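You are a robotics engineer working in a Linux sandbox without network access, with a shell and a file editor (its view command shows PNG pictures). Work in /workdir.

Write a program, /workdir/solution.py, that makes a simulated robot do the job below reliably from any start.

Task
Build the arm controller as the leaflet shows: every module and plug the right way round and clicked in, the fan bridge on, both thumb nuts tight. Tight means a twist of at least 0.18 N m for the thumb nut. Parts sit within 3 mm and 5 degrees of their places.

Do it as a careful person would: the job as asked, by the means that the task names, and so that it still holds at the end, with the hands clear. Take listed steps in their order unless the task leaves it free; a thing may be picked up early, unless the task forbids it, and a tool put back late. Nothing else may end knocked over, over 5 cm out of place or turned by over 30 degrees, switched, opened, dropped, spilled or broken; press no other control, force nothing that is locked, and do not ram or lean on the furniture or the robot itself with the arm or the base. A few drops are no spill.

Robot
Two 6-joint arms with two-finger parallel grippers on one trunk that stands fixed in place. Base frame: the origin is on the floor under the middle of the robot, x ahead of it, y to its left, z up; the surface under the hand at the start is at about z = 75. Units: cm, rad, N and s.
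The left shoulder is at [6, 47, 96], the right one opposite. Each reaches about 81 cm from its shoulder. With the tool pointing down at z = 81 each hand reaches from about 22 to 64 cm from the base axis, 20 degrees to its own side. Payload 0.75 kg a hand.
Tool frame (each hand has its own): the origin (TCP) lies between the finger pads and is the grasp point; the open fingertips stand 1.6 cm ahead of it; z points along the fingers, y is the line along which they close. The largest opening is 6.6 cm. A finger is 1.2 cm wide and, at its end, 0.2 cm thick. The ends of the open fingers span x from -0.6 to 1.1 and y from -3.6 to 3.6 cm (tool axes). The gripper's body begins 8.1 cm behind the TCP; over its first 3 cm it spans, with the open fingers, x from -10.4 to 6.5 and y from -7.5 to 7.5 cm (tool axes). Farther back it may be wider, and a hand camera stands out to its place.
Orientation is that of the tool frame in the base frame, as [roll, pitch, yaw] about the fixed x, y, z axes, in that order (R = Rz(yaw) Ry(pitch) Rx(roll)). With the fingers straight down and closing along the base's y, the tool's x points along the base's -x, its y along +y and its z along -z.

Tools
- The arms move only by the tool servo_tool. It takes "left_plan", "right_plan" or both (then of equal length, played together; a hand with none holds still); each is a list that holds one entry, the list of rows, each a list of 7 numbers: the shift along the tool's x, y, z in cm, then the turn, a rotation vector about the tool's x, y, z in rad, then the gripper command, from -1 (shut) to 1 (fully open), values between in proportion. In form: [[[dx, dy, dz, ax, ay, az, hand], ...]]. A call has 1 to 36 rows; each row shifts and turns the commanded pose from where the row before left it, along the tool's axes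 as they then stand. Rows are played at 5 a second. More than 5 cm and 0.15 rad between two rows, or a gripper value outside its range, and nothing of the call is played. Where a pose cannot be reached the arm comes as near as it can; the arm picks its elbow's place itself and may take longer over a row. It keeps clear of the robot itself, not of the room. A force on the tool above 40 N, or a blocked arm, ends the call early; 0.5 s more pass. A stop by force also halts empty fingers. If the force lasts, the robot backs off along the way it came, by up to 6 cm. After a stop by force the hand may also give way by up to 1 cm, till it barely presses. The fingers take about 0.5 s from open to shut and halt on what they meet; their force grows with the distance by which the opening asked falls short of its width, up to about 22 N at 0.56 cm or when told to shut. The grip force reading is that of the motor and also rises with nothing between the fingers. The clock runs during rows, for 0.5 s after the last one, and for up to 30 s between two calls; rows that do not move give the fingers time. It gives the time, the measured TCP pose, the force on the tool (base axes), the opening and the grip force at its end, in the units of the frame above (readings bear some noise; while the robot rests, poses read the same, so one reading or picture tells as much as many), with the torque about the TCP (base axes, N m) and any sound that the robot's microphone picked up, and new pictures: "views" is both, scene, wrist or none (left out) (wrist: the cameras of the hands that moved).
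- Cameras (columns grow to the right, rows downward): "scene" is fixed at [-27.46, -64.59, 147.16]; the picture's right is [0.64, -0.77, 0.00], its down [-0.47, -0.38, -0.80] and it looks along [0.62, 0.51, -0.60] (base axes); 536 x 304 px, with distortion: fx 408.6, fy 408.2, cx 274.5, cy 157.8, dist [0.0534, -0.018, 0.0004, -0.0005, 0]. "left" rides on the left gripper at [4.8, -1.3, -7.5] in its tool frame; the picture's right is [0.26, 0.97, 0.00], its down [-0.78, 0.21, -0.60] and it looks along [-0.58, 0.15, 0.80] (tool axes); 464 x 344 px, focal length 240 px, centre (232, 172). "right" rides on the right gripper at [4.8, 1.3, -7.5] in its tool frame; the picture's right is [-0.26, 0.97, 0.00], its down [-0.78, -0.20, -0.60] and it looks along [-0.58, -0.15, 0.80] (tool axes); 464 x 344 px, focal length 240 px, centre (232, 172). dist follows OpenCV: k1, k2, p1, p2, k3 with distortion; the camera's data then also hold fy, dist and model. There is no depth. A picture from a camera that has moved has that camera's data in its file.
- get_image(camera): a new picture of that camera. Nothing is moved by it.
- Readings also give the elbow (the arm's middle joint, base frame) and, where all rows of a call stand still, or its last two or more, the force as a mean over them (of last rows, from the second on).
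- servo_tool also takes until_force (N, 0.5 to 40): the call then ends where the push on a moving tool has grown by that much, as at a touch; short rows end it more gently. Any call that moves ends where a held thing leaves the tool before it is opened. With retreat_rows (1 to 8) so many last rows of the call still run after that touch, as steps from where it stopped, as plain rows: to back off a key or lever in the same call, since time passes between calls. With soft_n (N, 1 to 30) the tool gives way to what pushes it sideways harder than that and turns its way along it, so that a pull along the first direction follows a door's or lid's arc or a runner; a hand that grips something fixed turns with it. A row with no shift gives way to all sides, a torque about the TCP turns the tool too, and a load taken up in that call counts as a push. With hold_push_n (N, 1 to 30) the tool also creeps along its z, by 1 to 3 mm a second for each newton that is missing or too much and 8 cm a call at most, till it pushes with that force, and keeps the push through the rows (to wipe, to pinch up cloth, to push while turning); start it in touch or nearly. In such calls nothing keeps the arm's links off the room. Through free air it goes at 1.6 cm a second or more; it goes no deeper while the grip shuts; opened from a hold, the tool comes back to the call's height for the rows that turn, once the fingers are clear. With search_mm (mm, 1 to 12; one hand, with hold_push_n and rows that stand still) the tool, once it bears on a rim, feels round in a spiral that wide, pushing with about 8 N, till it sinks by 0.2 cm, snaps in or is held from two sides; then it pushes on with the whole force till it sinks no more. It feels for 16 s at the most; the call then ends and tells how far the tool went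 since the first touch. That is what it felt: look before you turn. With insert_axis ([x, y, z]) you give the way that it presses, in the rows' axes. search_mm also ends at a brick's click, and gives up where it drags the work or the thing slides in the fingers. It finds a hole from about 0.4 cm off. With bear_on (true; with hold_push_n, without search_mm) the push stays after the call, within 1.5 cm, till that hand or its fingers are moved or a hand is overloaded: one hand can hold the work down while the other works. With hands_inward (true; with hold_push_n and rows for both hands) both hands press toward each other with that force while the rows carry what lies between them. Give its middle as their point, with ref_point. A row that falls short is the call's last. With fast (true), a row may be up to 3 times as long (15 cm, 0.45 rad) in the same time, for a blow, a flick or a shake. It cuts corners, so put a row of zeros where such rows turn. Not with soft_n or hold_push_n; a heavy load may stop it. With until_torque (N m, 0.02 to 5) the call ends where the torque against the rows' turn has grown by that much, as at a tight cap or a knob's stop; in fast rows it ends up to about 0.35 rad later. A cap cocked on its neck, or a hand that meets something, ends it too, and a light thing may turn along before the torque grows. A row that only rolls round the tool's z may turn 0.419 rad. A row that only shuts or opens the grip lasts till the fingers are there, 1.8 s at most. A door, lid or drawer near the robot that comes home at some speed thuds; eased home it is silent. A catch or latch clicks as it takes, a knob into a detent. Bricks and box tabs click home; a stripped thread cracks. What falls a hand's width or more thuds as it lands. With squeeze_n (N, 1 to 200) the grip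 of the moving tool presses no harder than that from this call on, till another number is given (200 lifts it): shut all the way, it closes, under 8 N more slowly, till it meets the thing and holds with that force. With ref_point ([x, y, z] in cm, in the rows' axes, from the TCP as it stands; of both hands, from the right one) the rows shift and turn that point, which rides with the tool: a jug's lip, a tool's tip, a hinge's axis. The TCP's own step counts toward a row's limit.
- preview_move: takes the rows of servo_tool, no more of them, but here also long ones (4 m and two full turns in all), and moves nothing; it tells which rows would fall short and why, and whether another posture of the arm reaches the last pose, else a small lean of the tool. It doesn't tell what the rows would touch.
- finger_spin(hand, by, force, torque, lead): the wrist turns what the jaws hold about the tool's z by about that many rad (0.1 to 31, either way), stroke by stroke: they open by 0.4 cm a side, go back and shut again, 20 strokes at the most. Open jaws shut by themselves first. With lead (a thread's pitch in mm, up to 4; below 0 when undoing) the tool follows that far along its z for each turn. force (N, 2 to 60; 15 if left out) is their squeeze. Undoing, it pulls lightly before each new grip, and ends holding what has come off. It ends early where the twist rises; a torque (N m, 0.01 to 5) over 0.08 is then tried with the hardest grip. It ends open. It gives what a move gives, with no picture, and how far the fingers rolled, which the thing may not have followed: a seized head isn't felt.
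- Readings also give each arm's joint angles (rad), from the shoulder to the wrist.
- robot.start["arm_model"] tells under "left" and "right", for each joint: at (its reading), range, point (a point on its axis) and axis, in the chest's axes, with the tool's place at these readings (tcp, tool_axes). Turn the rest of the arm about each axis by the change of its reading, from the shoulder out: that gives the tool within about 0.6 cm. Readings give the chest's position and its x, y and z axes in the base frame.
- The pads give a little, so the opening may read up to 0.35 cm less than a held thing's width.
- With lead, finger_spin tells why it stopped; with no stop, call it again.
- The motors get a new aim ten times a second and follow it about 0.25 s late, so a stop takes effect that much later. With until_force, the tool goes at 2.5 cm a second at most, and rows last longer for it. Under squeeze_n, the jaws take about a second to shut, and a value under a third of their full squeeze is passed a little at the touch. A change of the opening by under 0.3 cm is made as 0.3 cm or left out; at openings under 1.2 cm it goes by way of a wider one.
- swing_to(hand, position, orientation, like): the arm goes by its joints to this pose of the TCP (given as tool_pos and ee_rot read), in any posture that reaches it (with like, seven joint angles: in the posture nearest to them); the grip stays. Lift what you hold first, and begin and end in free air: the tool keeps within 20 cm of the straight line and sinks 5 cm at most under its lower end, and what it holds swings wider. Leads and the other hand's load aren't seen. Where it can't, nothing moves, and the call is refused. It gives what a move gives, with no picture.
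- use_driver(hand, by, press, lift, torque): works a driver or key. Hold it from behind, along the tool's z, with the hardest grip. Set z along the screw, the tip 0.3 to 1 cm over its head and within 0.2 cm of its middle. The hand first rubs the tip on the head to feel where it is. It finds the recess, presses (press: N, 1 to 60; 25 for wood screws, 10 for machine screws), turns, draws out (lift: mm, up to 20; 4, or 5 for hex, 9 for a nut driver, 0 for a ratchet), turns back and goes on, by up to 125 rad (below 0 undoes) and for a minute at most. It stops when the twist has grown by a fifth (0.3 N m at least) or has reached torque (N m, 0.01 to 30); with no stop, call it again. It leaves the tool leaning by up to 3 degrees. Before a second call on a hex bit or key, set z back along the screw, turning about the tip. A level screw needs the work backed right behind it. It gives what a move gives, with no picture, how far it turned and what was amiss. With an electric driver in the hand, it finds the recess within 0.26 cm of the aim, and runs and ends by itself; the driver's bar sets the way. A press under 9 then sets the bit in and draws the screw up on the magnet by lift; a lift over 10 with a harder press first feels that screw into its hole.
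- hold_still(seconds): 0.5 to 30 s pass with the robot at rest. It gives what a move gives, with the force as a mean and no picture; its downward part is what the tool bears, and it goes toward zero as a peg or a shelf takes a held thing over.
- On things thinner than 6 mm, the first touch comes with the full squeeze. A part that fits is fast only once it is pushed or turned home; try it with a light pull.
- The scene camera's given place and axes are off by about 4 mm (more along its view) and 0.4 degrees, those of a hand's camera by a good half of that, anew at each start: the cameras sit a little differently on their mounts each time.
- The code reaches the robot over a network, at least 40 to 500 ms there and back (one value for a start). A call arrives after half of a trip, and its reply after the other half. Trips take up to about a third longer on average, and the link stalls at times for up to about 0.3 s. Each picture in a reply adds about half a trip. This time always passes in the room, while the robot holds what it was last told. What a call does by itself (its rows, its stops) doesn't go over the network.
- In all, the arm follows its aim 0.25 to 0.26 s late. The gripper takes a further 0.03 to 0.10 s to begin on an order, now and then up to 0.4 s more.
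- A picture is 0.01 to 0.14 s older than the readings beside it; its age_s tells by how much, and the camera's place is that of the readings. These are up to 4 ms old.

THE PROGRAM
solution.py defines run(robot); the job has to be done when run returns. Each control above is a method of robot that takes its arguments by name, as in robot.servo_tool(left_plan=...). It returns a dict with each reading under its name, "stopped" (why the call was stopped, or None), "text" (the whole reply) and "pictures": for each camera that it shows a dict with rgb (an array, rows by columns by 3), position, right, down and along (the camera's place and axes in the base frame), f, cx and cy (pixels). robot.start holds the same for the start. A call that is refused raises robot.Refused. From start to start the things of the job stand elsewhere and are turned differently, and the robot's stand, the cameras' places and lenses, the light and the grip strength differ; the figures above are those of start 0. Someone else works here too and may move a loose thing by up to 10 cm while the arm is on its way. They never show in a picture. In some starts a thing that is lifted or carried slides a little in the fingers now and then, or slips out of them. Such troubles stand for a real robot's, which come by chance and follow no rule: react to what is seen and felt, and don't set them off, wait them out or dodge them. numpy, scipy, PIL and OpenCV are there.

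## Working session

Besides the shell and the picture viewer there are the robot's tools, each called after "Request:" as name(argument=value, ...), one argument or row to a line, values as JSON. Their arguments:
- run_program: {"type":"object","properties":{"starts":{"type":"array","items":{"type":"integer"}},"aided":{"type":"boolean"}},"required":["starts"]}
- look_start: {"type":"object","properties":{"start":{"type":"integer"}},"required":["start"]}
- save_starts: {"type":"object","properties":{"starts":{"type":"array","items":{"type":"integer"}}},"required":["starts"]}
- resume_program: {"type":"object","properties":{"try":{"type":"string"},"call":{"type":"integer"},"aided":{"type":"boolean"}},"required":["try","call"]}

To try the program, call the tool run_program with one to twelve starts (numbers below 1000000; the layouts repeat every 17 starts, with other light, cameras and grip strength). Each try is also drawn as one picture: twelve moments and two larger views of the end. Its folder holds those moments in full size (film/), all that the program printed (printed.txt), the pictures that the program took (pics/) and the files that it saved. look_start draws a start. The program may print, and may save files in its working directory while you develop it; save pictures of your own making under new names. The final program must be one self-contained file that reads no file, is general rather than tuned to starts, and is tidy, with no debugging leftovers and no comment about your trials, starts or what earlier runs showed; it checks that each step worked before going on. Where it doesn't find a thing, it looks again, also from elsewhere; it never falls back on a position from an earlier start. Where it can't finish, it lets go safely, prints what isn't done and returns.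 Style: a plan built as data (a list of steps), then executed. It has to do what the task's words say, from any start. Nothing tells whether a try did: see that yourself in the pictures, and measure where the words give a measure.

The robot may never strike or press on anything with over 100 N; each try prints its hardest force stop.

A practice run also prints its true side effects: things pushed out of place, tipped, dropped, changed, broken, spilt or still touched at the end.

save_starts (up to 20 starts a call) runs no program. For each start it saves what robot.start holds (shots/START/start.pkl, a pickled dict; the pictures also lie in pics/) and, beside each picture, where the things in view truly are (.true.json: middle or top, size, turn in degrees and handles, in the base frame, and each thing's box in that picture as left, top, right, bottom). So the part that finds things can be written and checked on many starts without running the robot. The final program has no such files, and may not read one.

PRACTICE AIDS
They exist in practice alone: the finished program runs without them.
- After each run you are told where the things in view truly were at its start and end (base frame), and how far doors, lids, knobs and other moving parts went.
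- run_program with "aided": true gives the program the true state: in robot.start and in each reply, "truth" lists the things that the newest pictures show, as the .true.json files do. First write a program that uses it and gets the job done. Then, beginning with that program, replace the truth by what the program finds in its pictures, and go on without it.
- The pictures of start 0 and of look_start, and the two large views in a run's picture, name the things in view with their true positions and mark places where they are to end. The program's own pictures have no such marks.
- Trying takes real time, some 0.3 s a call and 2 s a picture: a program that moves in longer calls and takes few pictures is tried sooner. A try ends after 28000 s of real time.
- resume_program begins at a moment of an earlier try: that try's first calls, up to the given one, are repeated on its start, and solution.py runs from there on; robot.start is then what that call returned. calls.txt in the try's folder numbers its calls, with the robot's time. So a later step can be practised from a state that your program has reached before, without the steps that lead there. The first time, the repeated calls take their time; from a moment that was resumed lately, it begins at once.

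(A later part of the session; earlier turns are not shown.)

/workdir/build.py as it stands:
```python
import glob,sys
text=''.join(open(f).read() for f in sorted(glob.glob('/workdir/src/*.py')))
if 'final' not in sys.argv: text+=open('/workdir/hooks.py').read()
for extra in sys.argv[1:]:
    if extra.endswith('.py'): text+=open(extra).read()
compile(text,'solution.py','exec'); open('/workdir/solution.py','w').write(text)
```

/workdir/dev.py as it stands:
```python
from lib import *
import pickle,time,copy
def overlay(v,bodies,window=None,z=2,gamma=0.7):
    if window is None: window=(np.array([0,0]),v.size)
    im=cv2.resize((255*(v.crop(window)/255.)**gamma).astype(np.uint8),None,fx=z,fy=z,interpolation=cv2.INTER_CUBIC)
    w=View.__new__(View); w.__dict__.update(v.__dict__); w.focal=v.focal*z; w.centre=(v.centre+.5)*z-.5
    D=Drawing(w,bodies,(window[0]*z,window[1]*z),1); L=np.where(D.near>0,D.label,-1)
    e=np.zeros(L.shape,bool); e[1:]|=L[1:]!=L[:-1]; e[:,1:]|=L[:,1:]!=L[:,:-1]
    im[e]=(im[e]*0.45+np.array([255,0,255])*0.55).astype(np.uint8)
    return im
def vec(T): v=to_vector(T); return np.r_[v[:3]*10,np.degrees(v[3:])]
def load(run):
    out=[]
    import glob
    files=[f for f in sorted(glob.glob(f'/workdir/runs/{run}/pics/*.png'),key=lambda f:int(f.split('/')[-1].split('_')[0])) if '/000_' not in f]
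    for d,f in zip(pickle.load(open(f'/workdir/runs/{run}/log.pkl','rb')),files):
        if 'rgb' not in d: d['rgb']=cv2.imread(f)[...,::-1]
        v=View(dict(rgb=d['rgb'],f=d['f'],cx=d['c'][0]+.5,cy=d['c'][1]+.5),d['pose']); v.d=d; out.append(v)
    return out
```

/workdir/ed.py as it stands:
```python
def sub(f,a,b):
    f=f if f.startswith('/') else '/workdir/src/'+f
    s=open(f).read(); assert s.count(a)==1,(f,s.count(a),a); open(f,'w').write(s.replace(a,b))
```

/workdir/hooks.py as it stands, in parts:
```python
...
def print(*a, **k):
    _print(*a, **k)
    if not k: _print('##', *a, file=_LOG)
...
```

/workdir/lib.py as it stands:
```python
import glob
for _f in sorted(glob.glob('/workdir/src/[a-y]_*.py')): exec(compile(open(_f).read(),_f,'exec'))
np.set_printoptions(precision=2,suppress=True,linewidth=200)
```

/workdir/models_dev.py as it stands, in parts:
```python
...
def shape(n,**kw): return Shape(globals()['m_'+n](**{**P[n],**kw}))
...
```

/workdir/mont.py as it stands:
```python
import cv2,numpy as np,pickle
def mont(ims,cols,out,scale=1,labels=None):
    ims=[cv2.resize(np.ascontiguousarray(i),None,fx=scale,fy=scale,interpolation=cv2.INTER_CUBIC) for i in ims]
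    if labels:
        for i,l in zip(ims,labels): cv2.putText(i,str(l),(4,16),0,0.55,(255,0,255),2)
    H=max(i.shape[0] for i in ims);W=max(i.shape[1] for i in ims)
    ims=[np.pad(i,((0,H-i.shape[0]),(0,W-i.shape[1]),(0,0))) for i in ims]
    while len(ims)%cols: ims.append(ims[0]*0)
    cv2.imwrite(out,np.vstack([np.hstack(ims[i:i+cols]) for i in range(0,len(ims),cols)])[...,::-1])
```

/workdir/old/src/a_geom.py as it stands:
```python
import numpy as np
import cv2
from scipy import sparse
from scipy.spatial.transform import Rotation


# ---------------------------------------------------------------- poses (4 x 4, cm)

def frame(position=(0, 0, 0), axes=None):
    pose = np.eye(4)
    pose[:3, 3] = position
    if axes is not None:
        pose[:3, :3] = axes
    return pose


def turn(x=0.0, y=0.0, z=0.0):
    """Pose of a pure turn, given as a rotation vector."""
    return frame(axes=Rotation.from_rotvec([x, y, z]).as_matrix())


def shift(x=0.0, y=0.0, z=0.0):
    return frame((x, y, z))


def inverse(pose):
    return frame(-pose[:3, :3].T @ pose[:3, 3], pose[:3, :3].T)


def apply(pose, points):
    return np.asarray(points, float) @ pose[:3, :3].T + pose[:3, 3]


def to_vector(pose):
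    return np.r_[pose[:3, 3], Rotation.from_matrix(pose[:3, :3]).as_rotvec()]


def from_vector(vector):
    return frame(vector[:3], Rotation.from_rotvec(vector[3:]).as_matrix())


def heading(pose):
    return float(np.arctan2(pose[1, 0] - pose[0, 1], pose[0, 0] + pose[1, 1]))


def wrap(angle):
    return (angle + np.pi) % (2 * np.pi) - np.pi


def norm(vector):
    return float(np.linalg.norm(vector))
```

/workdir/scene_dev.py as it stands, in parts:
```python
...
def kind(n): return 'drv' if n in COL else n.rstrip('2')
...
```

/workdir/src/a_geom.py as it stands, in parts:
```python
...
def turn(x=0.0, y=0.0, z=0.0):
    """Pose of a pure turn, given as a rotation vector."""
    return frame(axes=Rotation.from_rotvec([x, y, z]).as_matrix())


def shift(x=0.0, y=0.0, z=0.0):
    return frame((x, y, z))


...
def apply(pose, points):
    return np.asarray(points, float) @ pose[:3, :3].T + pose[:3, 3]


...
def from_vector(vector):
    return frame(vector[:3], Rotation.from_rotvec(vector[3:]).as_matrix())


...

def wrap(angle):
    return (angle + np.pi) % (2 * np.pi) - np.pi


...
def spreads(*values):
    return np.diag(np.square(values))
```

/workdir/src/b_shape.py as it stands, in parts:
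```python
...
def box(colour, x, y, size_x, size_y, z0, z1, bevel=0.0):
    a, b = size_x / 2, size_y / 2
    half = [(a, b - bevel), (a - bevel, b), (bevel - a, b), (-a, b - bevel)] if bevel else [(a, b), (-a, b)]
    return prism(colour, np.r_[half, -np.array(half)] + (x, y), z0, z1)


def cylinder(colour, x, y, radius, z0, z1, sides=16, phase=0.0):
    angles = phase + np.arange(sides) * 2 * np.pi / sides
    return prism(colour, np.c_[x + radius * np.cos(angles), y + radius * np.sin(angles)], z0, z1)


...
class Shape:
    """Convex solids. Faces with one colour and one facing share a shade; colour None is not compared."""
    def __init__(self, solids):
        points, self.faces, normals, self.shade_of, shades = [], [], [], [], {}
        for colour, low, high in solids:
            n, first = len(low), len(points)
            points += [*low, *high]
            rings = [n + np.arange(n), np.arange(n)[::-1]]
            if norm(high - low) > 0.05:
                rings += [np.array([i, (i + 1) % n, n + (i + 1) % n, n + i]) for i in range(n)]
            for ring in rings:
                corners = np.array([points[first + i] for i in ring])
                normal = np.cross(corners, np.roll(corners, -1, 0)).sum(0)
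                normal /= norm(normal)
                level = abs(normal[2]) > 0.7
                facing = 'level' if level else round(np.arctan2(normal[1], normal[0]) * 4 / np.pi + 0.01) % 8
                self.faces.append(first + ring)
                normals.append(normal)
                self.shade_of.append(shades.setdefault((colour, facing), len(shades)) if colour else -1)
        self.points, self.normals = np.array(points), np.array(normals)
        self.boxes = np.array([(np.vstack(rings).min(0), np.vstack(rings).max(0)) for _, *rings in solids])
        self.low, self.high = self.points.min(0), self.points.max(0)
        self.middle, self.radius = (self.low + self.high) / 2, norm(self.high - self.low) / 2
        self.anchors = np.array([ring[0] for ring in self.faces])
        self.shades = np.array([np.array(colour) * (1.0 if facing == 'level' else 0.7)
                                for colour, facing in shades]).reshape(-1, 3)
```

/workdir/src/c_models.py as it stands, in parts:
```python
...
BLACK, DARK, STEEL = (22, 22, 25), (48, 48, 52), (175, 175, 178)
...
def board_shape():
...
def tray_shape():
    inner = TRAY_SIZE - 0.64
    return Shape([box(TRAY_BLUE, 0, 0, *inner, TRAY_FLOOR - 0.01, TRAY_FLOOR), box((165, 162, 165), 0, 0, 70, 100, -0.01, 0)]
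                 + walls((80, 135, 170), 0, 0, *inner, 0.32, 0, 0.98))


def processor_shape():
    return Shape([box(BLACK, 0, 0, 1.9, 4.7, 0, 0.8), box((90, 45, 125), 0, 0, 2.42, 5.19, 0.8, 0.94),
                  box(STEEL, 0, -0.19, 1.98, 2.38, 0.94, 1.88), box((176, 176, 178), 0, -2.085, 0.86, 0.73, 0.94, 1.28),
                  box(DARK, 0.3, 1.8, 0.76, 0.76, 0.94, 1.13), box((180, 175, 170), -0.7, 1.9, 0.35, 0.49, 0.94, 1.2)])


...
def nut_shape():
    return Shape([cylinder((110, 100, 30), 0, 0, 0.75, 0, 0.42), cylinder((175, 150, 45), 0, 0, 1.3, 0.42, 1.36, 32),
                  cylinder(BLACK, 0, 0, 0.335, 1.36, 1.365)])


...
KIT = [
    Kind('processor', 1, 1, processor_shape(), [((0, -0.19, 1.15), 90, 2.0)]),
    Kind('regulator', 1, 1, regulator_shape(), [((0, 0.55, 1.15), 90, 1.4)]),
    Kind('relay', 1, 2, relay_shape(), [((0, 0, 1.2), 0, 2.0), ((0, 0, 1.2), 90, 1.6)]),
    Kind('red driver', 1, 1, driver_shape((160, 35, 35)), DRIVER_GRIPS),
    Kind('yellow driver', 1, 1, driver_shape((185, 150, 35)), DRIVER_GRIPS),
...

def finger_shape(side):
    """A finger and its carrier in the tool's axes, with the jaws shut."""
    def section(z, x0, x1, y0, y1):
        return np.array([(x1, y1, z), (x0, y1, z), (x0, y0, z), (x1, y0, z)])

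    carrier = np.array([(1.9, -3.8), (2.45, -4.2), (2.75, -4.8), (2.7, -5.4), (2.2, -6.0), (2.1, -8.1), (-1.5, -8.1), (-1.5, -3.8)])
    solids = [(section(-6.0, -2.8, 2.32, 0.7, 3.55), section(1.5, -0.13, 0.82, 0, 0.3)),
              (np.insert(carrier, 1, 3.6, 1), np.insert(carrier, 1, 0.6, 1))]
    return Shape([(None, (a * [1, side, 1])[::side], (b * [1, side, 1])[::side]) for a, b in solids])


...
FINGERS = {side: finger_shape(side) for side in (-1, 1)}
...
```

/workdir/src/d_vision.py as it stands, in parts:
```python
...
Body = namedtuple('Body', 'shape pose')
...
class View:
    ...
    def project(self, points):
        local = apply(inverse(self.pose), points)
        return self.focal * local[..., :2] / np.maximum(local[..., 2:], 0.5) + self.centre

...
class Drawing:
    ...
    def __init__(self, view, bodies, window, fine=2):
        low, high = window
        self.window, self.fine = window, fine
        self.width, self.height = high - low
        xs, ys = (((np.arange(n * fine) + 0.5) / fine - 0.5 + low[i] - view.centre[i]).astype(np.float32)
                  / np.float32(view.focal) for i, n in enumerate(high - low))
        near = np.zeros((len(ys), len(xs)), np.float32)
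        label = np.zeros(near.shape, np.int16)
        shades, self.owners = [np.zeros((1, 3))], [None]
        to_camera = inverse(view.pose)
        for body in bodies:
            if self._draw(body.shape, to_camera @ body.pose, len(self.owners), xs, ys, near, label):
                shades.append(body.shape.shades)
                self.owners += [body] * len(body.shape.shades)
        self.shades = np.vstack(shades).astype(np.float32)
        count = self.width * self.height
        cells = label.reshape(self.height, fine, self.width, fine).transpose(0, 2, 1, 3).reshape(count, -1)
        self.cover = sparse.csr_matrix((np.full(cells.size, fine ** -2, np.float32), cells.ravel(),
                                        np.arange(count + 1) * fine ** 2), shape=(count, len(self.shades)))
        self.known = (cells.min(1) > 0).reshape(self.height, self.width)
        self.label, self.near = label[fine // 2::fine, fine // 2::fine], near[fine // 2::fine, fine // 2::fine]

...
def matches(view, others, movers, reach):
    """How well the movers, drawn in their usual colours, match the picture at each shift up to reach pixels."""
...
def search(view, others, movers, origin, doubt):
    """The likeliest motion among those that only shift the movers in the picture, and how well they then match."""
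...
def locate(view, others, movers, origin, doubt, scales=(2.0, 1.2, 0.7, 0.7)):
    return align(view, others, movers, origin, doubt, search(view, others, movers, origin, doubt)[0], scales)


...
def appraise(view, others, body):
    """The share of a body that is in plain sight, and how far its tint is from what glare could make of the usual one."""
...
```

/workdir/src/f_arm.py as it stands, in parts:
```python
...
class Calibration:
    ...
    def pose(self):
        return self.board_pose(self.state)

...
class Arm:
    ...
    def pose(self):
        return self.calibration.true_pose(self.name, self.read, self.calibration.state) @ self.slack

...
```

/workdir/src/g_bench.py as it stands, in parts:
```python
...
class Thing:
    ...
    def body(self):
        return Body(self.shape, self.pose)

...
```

View /workdir/v/a.png

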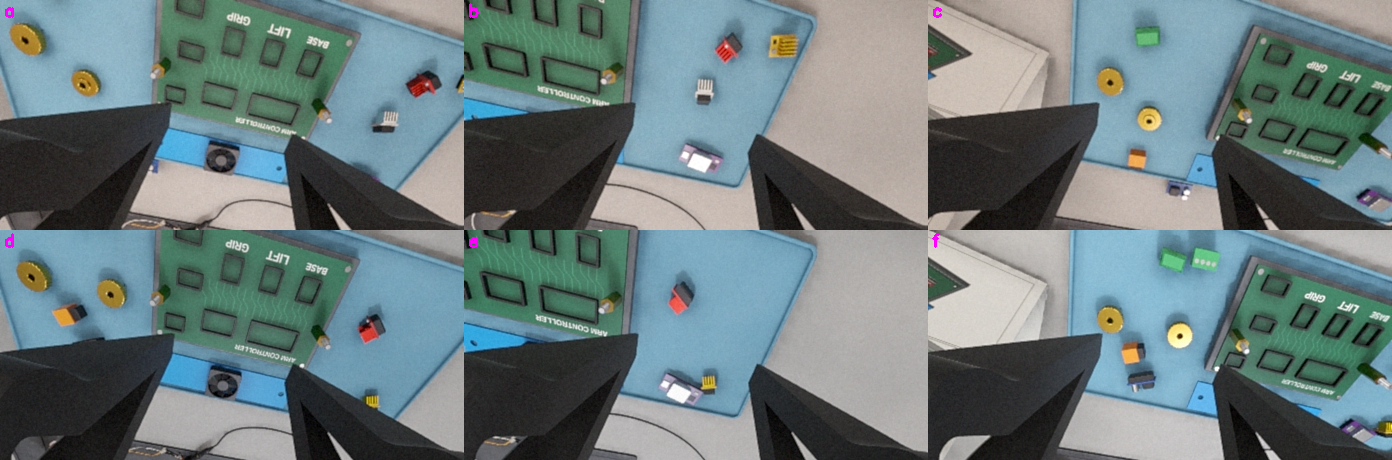

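```bash
cd /workdir && export OMP_NUM_THREADS=1; cat > drops.py <<'EOF'
from dev import *
SH={k.name:k.shape for k in KIT}; KD={k.name:k for k in KIT}; SH['board']=board_shape(); SH['tray']=tray_shape()
# run, first look after the drop, name, true middle
D=[('027_start23',9,'processor',(42.1,38.4,76.3)),('027_start23',14,'regulator',(47.2,10.3,76.0)),('027_start23',19,'relay',(43.8,3.6,76.2)),
('027_start23',24,'red driver',(29.3,37.6,76.5)),('027_start23',29,'yellow driver',(27.9,42.4,76.5)),('027_start23',34,'white driver',(34.0,36.5,76.3)),
('027_start23',44,'terminal plug',(30.0,1.9,76.5)),('027_start23',54,'thumb nut',(38.0,3.9,76.1)),('027_start23',59,'thumb nut',(34.9,-0.9,76.1)),
('027_start40',9,'processor',(42.8,36.1,76.3)),('027_start40',14,'regulator',(42.0,4.1,76.5)),('027_start40',19,'relay',(38.4,2.5,76.4)),
('027_start40',24,'red driver',(32.2,33.7,76.3)),('027_start40',29,'yellow driver',(41.3,39.3,76.3)),('027_start40',39,'terminal plug',(28.9,4.1,76.5)),
('027_start40',51,'thumb nut',(35.3,6.8,76.1)),('027_start40',56,'thumb nut',(35.5,-0.6,76.1)),('027_start6',53,'thumb nut',(38.5,0.3,76.7))]
RUN={r:load(r) for r in {d[0] for d in D}}
def place(v,m): return apply(v.d['board'],np.array(m)-(32.7,20,75.4))
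def crop(v,p,r=40):
    u=np.clip(v.project(p).astype(int),r,v.size-r); return (u-r,u+r)
if __name__=='__main__':
    from mont import mont
    ims=[]
    for run,i,n,m in D:
        for k in (1,2):
            v=RUN[run][i+k]; ims.append(overlay(v,[],crop(v,place(v,m),32),3))
    mont(ims,8,'v/a.png',1,[str(i//2) for i in range(len(ims))])
EOF
python3 drops.py
```

```text
(no output)
```

View /workdir/v/a.png

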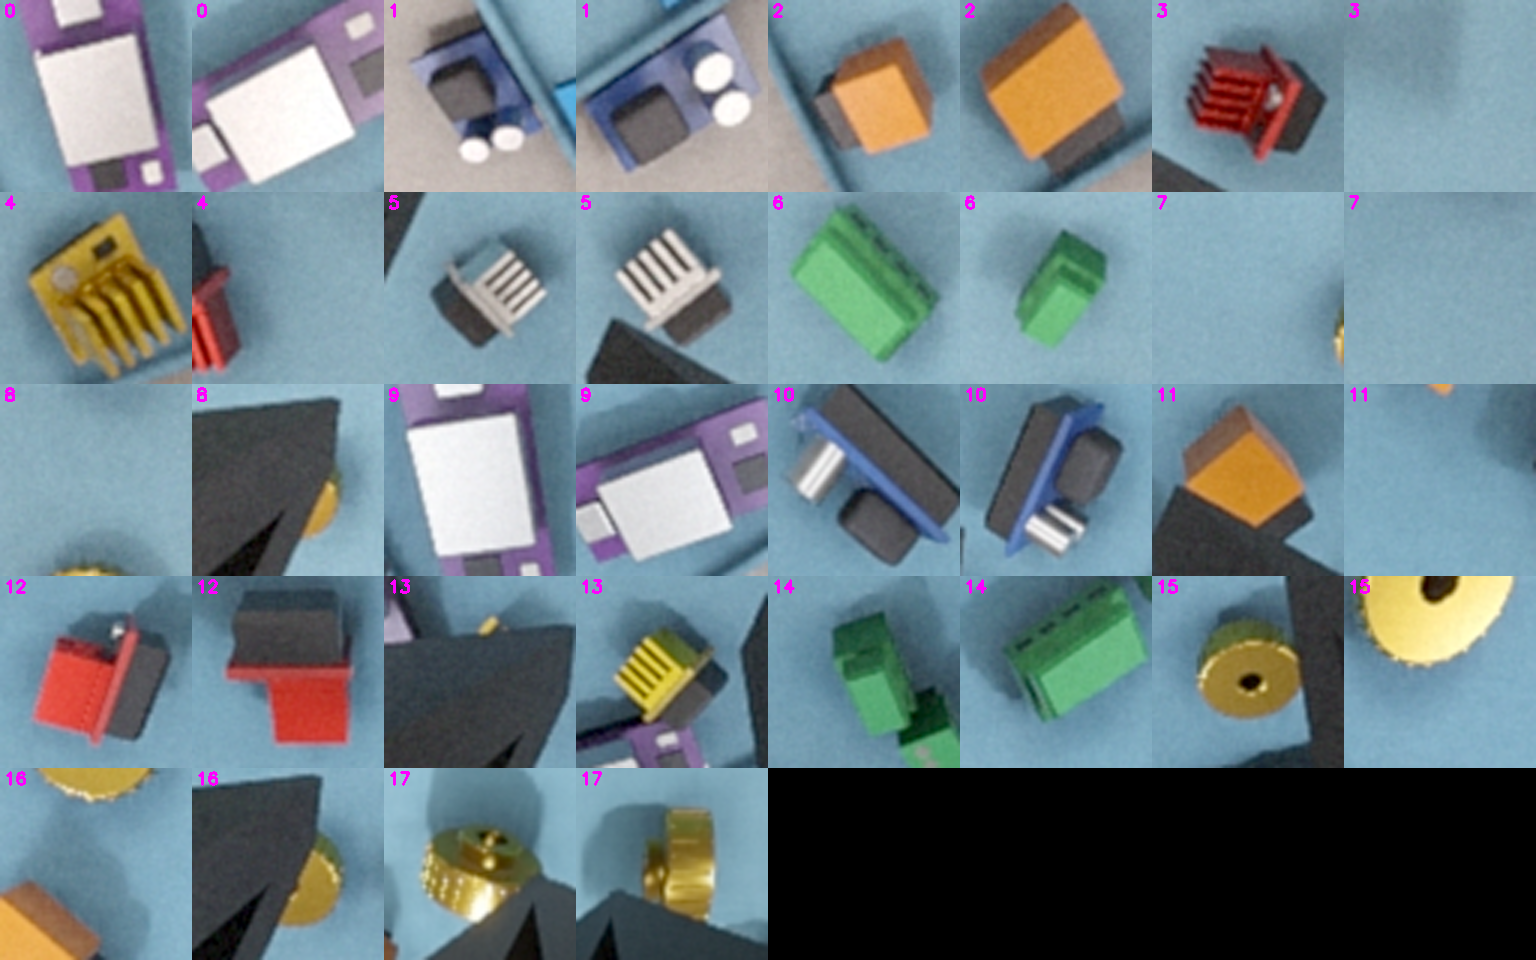

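```bash
cd /workdir && cp -r src old/src_027 && python3 - <<'EOF'
from ed import sub
sub('a_geom.py', """def wrap(angle):""", '''def slant(pose):
    """The angle between a pose's z and the plumb line."""
    return float(np.arccos(np.clip(pose[2, 2], -1, 1)))


def wrap(angle):''')
sub('b_shape.py', """        self.shades = np.array([np.array(colour) * (1.0 if facing == 'level' else 0.7)
                                for colour, facing in shades]).reshape(-1, 3)
""", '''        self.colours = np.array([colour for colour, _ in shades]).reshape(-1, 3)
        self.facings = self.normals[[self.shade_of.index(i) for i in range(len(shades))]]
        self.waist = max(self.boxes, key=lambda box: np.prod((box[1] - box[0])[:2])).mean(0)

    def shades(self, pose):
        """The usual shades under light from above."""
        return self.colours * (0.7 + 0.3 * np.abs(self.facings @ pose[2, :3]))[:, None]

    def resting(self, pose):
        """This pose shifted so that the middle is over the origin and the lowest point at its height."""
        return shift(*-apply(pose, self.middle)[:2], -apply(pose, self.points)[:, 2].min()) @ pose
''')
sub('d_vision.py', """                shades.append(body.shape.shades)
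                self.owners += [body] * len(body.shape.shades)
""", """                shades.append(body.shape.shades(body.pose))
                self.owners += [body] * len(shades[-1])
""")
import re
s=open('/workdir/src/c_models.py').read()
s=s.replace("Shape([box(BLACK, 0, 0,","Shape([box(DARK, 0, 0,")
s=s.replace("""                  cylinder(BLACK, 0, 0, 0.335, 1.36, 1.365)])""","""                  cylinder(BLACK, 0, 0, 0.335, 1.36, 1.365), cylinder(BLACK, 0, 0, 0.335, -0.005, 0)])""")
s=s.replace('''def finger_shape(side):''','''def postures(kind):
    """For each face that a part can lie on, the upright one first, its poses at enough headings."""
    faces = [turn(), turn(x=np.pi), turn(y=np.pi / 2), turn(x=np.pi / 2), turn(y=-np.pi / 2), turn(x=-np.pi / 2)]
    steps = 4 * int(np.ceil(1.75 * kind.shape.radius))
    for i, face in enumerate(faces[:(3, 6, 4)[kind.symmetry]]):
        count = steps if i > 1 else steps // kind.symmetry if kind.symmetry else 1
        if np.ptp(apply(face, kind.shape.points)[:, 2]) < 4:
            yield [kind.shape.resting(turn(z=2 * np.pi * step / steps) @ face) for step in range(count)]


def finger_shape(side):''')
open('/workdir/src/c_models.py','w').write(s)
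EOF
cat > t9.py <<'EOF'
from drops import *
from mont import mont
import sys
LOOSE=spreads(0.2,0.2,0.15,0.15,0.15,0.2); FIRM=spreads(0.2,0.2,0.02,0.002,0.002,0.2)
def judge(view,others,body,doubt):
    origin=shift(*apply(body.pose,body.shape.middle))
    fit=locate(view,others,[body],origin,doubt,(1.5,1.0,0.7,0.7)); body=Body(body.shape,fit.motion@body.pose)
    share,off=appraise(view,others,body); m=matches(view,others,[body],1).max()
    return (m+fit.agreement)/2-max(0,off-.1),share,body.pose,m,fit.agreement
def others_of(v): return [Body(SH[n],p) for n,p in v.d['things'][:2]]+[Body(FINGERS[s],v.d['tool']@shift(y=s*v.d['w']/2)) for s in (-1,1)]
def ident(v,pl,kind):
    O=others_of(v); out=[]
    for i,poses in enumerate(postures(kind)):
        trials=[(*search(v,O,[Body(kind.shape,shift(*pl)@p)],shift(*pl),spreads(.4,.4,0,0,0,0)),p) for p in poses]
        mo,sc,p=max(trials,key=lambda t:t[1]); b=Body(kind.shape,shift(*pl)@from_vector(mo)@p)
        if i==0: out.append(('U',judge(v,O,b,FIRM)))
        out.append((i,judge(v,O,b,LOOSE)))
    return out
if __name__=='__main__':
  ims=[];lab=[]
  for j,(run,i,n,m) in enumerate(D):
    for k in (0,1,2):
        v=RUN[run][i+k]; p=place(v,m); pl=np.r_[p[:2],75.0 if j==1 else 75.4]
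        if appraise(v,others_of(v),Body(SH[n],shift(*pl)))[0]<.7: continue
        t=time.process_time(); out=ident(v,pl,KD[n]); b=max(out,key=lambda o:o[1][0])
        print(j,k,n[:9],'best',b[0],'slant %.0f'%np.degrees(slant(b[1][2])),'dz %.1f'%(10*(apply(b[1][2],SH[n].middle)[2]-p[2])),' '.join('%s:%.2f'%(a,r[0]) for a,r in out),'%.1fs'%(time.process_time()-t))
        ims.append(overlay(v,[Body(SH[n],b[1][2])],crop(v,p,32),2)); lab.append(f'{j}.{k}')
  mont(ims,11,'v/a.png',1,lab)
EOF
OMP_NUM_THREADS=1 python3 t9.py
```

```text
0 0 processor best 0 slant 1 dz 1.0 U:0.77 0:0.77 1:0.26 2:0.36 3:0.40 0.8s
0 1 processor best 0 slant 1 dz 1.4 U:0.82 0:0.82 1:0.18 2:0.43 3:0.44 0.9s
0 2 processor best U slant 0 dz 0.4 U:0.71 0:0.71 1:0.18 2:0.33 3:0.26 1.0s
1 0 regulator best 2 slant 87 dz 1.0 U:0.36 0:0.40 1:0.40 2:0.49 3:0.27 4:0.39 5:0.36 0.8s
1 1 regulator best 1 slant 175 dz -0.7 U:0.41 0:0.44 1:0.46 2:0.39 3:0.43 4:0.32 5:0.42 0.8s
1 2 regulator best 0 slant 1 dz -0.7 U:0.62 0:0.62 1:0.31 2:0.28 3:0.32 4:0.30 5:0.42 1.0s
2 0 relay best 0 slant 3 dz 3.4 U:0.72 0:0.72 1:0.54 2:0.68 3:0.57 0.3s
2 1 relay best U slant 0 dz 3.7 U:0.72 0:0.70 1:0.48 2:0.66 3:0.56 0.4s
2 2 relay best 0 slant 3 dz 2.7 U:0.73 0:0.75 1:0.28 2:0.64 3:0.52 0.4s
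3 0 red drive best 2 slant 94 dz 0.3 U:0.44 0:0.44 1:-0.01 2:0.83 3:0.45 4:0.65 5:0.63 0.8s
3 1 red drive best 2 slant 94 dz -0.2 U:0.36 0:0.37 1:-0.05 2:0.79 3:0.42 4:0.61 5:0.60 0.8s
4 1 yellow dr best 0 slant 1 dz 0.7 U:0.72 0:0.72 1:-0.16 2:0.23 3:0.26 4:0.42 5:0.26 0.9s
5 0 white dri best 4 slant 94 dz 1.9 U:0.43 0:0.42 1:0.64 2:0.59 3:0.54 4:0.65 5:0.59 0.6s
5 1 white dri best 4 slant 95 dz 2.3 U:0.28 0:0.33 1:0.50 2:0.51 3:0.50 4:0.57 5:0.48 0.7s
5 2 white dri best 2 slant 95 dz 2.4 U:0.44 0:0.44 1:0.12 2:0.54 3:0.47 4:0.53 5:0.50 0.8s
6 0 terminal  best 1 slant 179 dz 0.0 U:0.67 0:0.71 1:0.81 2:0.40 3:0.55 4:0.48 5:0.52 0.5s
6 1 terminal  best 0 slant 4 dz -0.7 U:0.54 0:0.55 1:0.47 2:0.36 3:0.45 4:0.45 5:0.51 0.7s
6 2 terminal  best 1 slant 178 dz -0.1 U:0.56 0:0.63 1:0.82 2:0.32 3:0.55 4:0.43 5:0.60 0.5s
7 0 thumb nut best 2 slant 90 dz 6.0 U:-0.27 0:-0.27 1:-0.34 2:-0.12 0.2s
7 1 thumb nut best 2 slant 89 dz 5.9 U:-0.55 0:-0.54 1:-0.52 2:-0.47 0.2s
7 2 thumb nut best 2 slant 90 dz 5.9 U:-0.57 0:-0.56 1:-0.45 2:-0.42 0.2s
8 0 thumb nut best 0 slant 1 dz -0.2 U:0.80 0:0.80 1:0.70 2:0.34 0.2s
9 0 processor best U slant 0 dz 0.4 U:0.67 0:0.65 1:0.23 2:0.58 3:0.43 0.7s
9 1 processor best U slant 0 dz 0.4 U:0.81 0:0.81 1:0.06 2:0.38 3:0.37 1.0s
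9 2 processor best U slant 0 dz 0.4 U:0.73 0:0.73 1:0.20 2:0.34 3:0.28 0.8s
10 0 regulator best 2 slant 87 dz 0.0 U:0.41 0:0.41 1:0.42 2:0.49 3:0.29 4:0.19 5:0.43 0.8s
10 1 regulator best 4 slant 97 dz 0.4 U:0.33 0:0.36 1:0.33 2:0.49 3:0.19 4:0.50 5:0.24 1.0s
10 2 regulator best 2 slant 82 dz -0.1 U:0.35 0:0.37 1:0.40 2:0.55 3:0.38 4:0.34 5:0.34 0.9s
11 0 relay best 2 slant 87 dz -2.0 U:-0.72 0:-0.72 1:-0.43 2:-0.29 3:-0.33 0.3s
11 1 relay best 3 slant 91 dz 0.2 U:0.59 0:0.58 1:0.25 2:0.64 3:0.78 0.4s
12 0 red drive best 5 slant 92 dz 0.5 U:-0.22 0:-0.22 1:0.10 2:0.18 3:0.31 4:-0.09 5:0.37 0.8s
12 1 red drive best 3 slant 95 dz -0.2 U:0.33 0:0.44 1:0.05 2:0.36 3:0.71 4:0.61 5:0.41 1.0s
12 2 red drive best 3 slant 94 dz 0.4 U:0.43 0:0.41 1:0.16 2:0.40 3:0.68 4:0.36 5:0.38 1.1s
13 0 yellow dr best 5 slant 96 dz 0.1 U:0.28 0:0.29 1:0.38 2:0.34 3:0.39 4:0.37 5:0.50 0.7s
13 2 yellow dr best 5 slant 97 dz 0.3 U:0.26 0:0.27 1:0.11 2:0.36 3:0.31 4:0.30 5:0.44 0.8s
14 0 terminal  best 1 slant 175 dz 0.3 U:0.39 0:0.42 1:0.55 2:0.04 3:0.32 4:0.35 5:0.38 0.6s
14 1 terminal  best 0 slant 3 dz 0.1 U:0.33 0:0.36 1:0.19 2:0.25 3:0.25 4:0.35 5:0.22 0.6s
14 2 terminal  best 1 slant 174 dz 0.3 U:0.31 0:0.28 1:0.48 2:0.09 3:0.23 4:0.40 5:0.39 0.7s
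15 0 thumb nut best U slant 0 dz -0.1 U:0.77 0:0.77 1:0.65 2:0.42 0.2s
15 1 thumb nut best U slant 0 dz -0.2 U:0.71 0:0.71 1:0.58 2:0.36 0.3s
16 0 thumb nut best 0 slant 1 dz -0.1 U:0.81 0:0.81 1:0.74 2:0.39 0.2s
17 1 thumb nut best 2 slant 90 dz -0.0 U:0.14 0:0.14 1:0.10 2:0.52 0.2s
17 2 thumb nut best 2 slant 91 dz -0.0 U:0.30 0:0.30 1:0.21 2:0.63 0.2s
```

View /workdir/v/a.png

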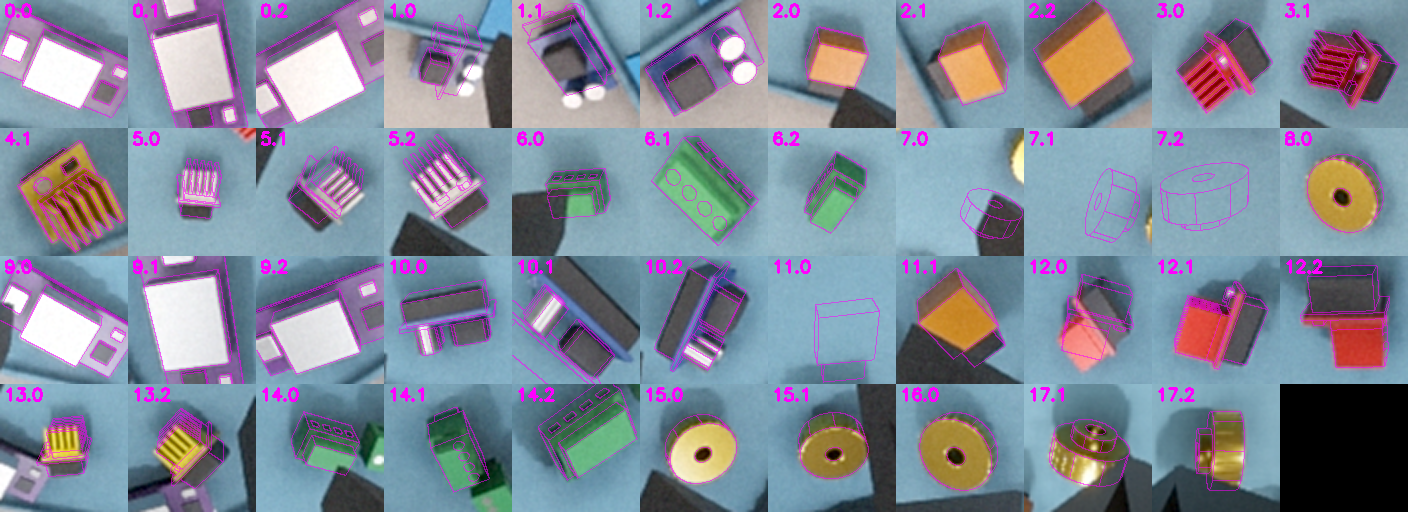

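```bash
cd /workdir && ls && wc -l src/* hooks.py build.py && cat src/a_geom.py src/b_shape.py
```

```text
P.json
__pycache__
build.py
bundle.log
bundle.py
d_vision_old.py
data.py
dev.py
drops.py
ed.py
fake.py
fing.npy
fing.py
head0.py
hooks.py
kin0.py
lg.sh
lib.py
m.py
models_dev.py
mont.py
old
ov.py
pics
poses.pkl
runs
scene_dev.py
shots
solution.py
src
start0
t1.py
t2.py
t3.py
t4.py
t5.py
t6.py
t7.py
t8.py
t9.py
up.py
v
x1.py
x2.py
   68 src/a_geom.py
   62 src/b_shape.py
  130 src/c_models.py
  287 src/d_vision.py
   58 src/e_kin.py
  254 src/f_arm.py
  293 src/g_bench.py
  101 src/h_grasp.py
  244 src/i_steps.py
   59 src/j_plan.py
   56 hooks.py
    6 build.py
 1618 total
from collections import namedtuple

import cv2
import numpy as np
from scipy import sparse
from scipy.linalg import block_diag
from scipy.spatial.transform import Rotation


# ---------------------------------------------------------------- poses (4 x 4, cm)

def frame(position=(0, 0, 0), axes=None):
    pose = np.eye(4)
    pose[:3, 3] = position
    if axes is not None:
        pose[:3, :3] = axes
    return pose


def turn(x=0.0, y=0.0, z=0.0):
    """Pose of a pure turn, given as a rotation vector."""
    return frame(axes=Rotation.from_rotvec([x, y, z]).as_matrix())


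def shift(x=0.0, y=0.0, z=0.0):
    return frame((x, y, z))


def inverse(pose):
    return frame(-pose[:3, :3].T @ pose[:3, 3], pose[:3, :3].T)


def apply(pose, points):
    return np.asarray(points, float) @ pose[:3, :3].T + pose[:3, 3]


def to_vector(pose):
    return np.r_[pose[:3, 3], Rotation.from_matrix(pose[:3, :3]).as_rotvec()]


def from_vector(vector):
    return frame(vector[:3], Rotation.from_rotvec(vector[3:]).as_matrix())


def heading(pose):
    return float(np.arctan2(pose[1, 0] - pose[0, 1], pose[0, 0] + pose[1, 1]))


def slant(pose):
    """The angle between a pose's z and the plumb line."""
    return float(np.arccos(np.clip(pose[2, 2], -1, 1)))


def wrap(angle):
    return (angle + np.pi) % (2 * np.pi) - np.pi


def norm(vector):
    return float(np.linalg.norm(vector))


def unit(vector):
    return np.asarray(vector, float) / norm(vector)


def spreads(*values):
    return np.diag(np.square(values))


# ---------------------------------------------------------------- solids

def prism(colour, ring, z0, z1):
    ring = np.asarray(ring, float)
    return colour, np.c_[ring, np.full(len(ring), z0)], np.c_[ring, np.full(len(ring), z1)]


def box(colour, x, y, size_x, size_y, z0, z1, bevel=0.0):
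    a, b = size_x / 2, size_y / 2
    half = [(a, b - bevel), (a - bevel, b), (bevel - a, b), (-a, b - bevel)] if bevel else [(a, b), (-a, b)]
    return prism(colour, np.r_[half, -np.array(half)] + (x, y), z0, z1)


def cylinder(colour, x, y, radius, z0, z1, sides=16, phase=0.0):
    angles = phase + np.arange(sides) * 2 * np.pi / sides
    return prism(colour, np.c_[x + radius * np.cos(angles), y + radius * np.sin(angles)], z0, z1)


def walls(colour, x, y, size_x, size_y, thickness, z0, z1):
    """Four walls round an opening of the given size."""
    t = thickness
    return ([box(colour, x + s * (size_x + t) / 2, y, t, size_y + 2 * t, z0, z1) for s in (-1, 1)]
            + [box(colour, x, y + s * (size_y + t) / 2, size_x, t, z0, z1) for s in (-1, 1)])


class Shape:
    """Convex solids. Faces with one colour and one facing share a shade; colour None is not compared."""

    def __init__(self, solids):
        points, self.faces, normals, self.shade_of, shades = [], [], [], [], {}
        for colour, low, high in solids:
            n, first = len(low), len(points)
            points += [*low, *high]
            rings = [n + np.arange(n), np.arange(n)[::-1]]
            if norm(high - low) > 0.05:
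                rings += [np.array([i, (i + 1) % n, n + (i + 1) % n, n + i]) for i in range(n)]
            for ring in rings:
                corners = np.array([points[first + i] for i in ring])
                normal = np.cross(corners, np.roll(corners, -1, 0)).sum(0)
                normal /= norm(normal)
                level = abs(normal[2]) > 0.7
                facing = 'level' if level else round(np.arctan2(normal[1], normal[0]) * 4 / np.pi + 0.01) % 8
                self.faces.append(first + ring)
                normals.append(normal)
                self.shade_of.append(shades.setdefault((colour, facing), len(shades)) if colour else -1)
        self.points, self.normals = np.array(points), np.array(normals)
        self.boxes = np.array([(np.vstack(rings).min(0), np.vstack(rings).max(0)) for _, *rings in solids])
        self.low, self.high = self.points.min(0), self.points.max(0)
        self.middle, self.radius = (self.low + self.high) / 2, norm(self.high - self.low) / 2
        self.anchors = np.array([ring[0] for ring in self.faces])
        self.colours = np.array([colour for colour, _ in shades]).reshape(-1, 3)
        self.facings = self.normals[[self.shade_of.index(i) for i in range(len(shades))]]
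        self.waist = max(self.boxes, key=lambda box: np.prod((box[1] - box[0])[:2])).mean(0)

    def shades(self, pose):
        """The usual shades under light from above."""
        return self.colours * (0.7 + 0.3 * np.abs(self.facings @ pose[2, :3]))[:, None]

    def resting(self, pose):
        """This pose shifted so that the middle is over the origin and the lowest point at its height."""
        return shift(*-apply(pose, self.middle)[:2], -apply(pose, self.points)[:, 2].min()) @ pose
```

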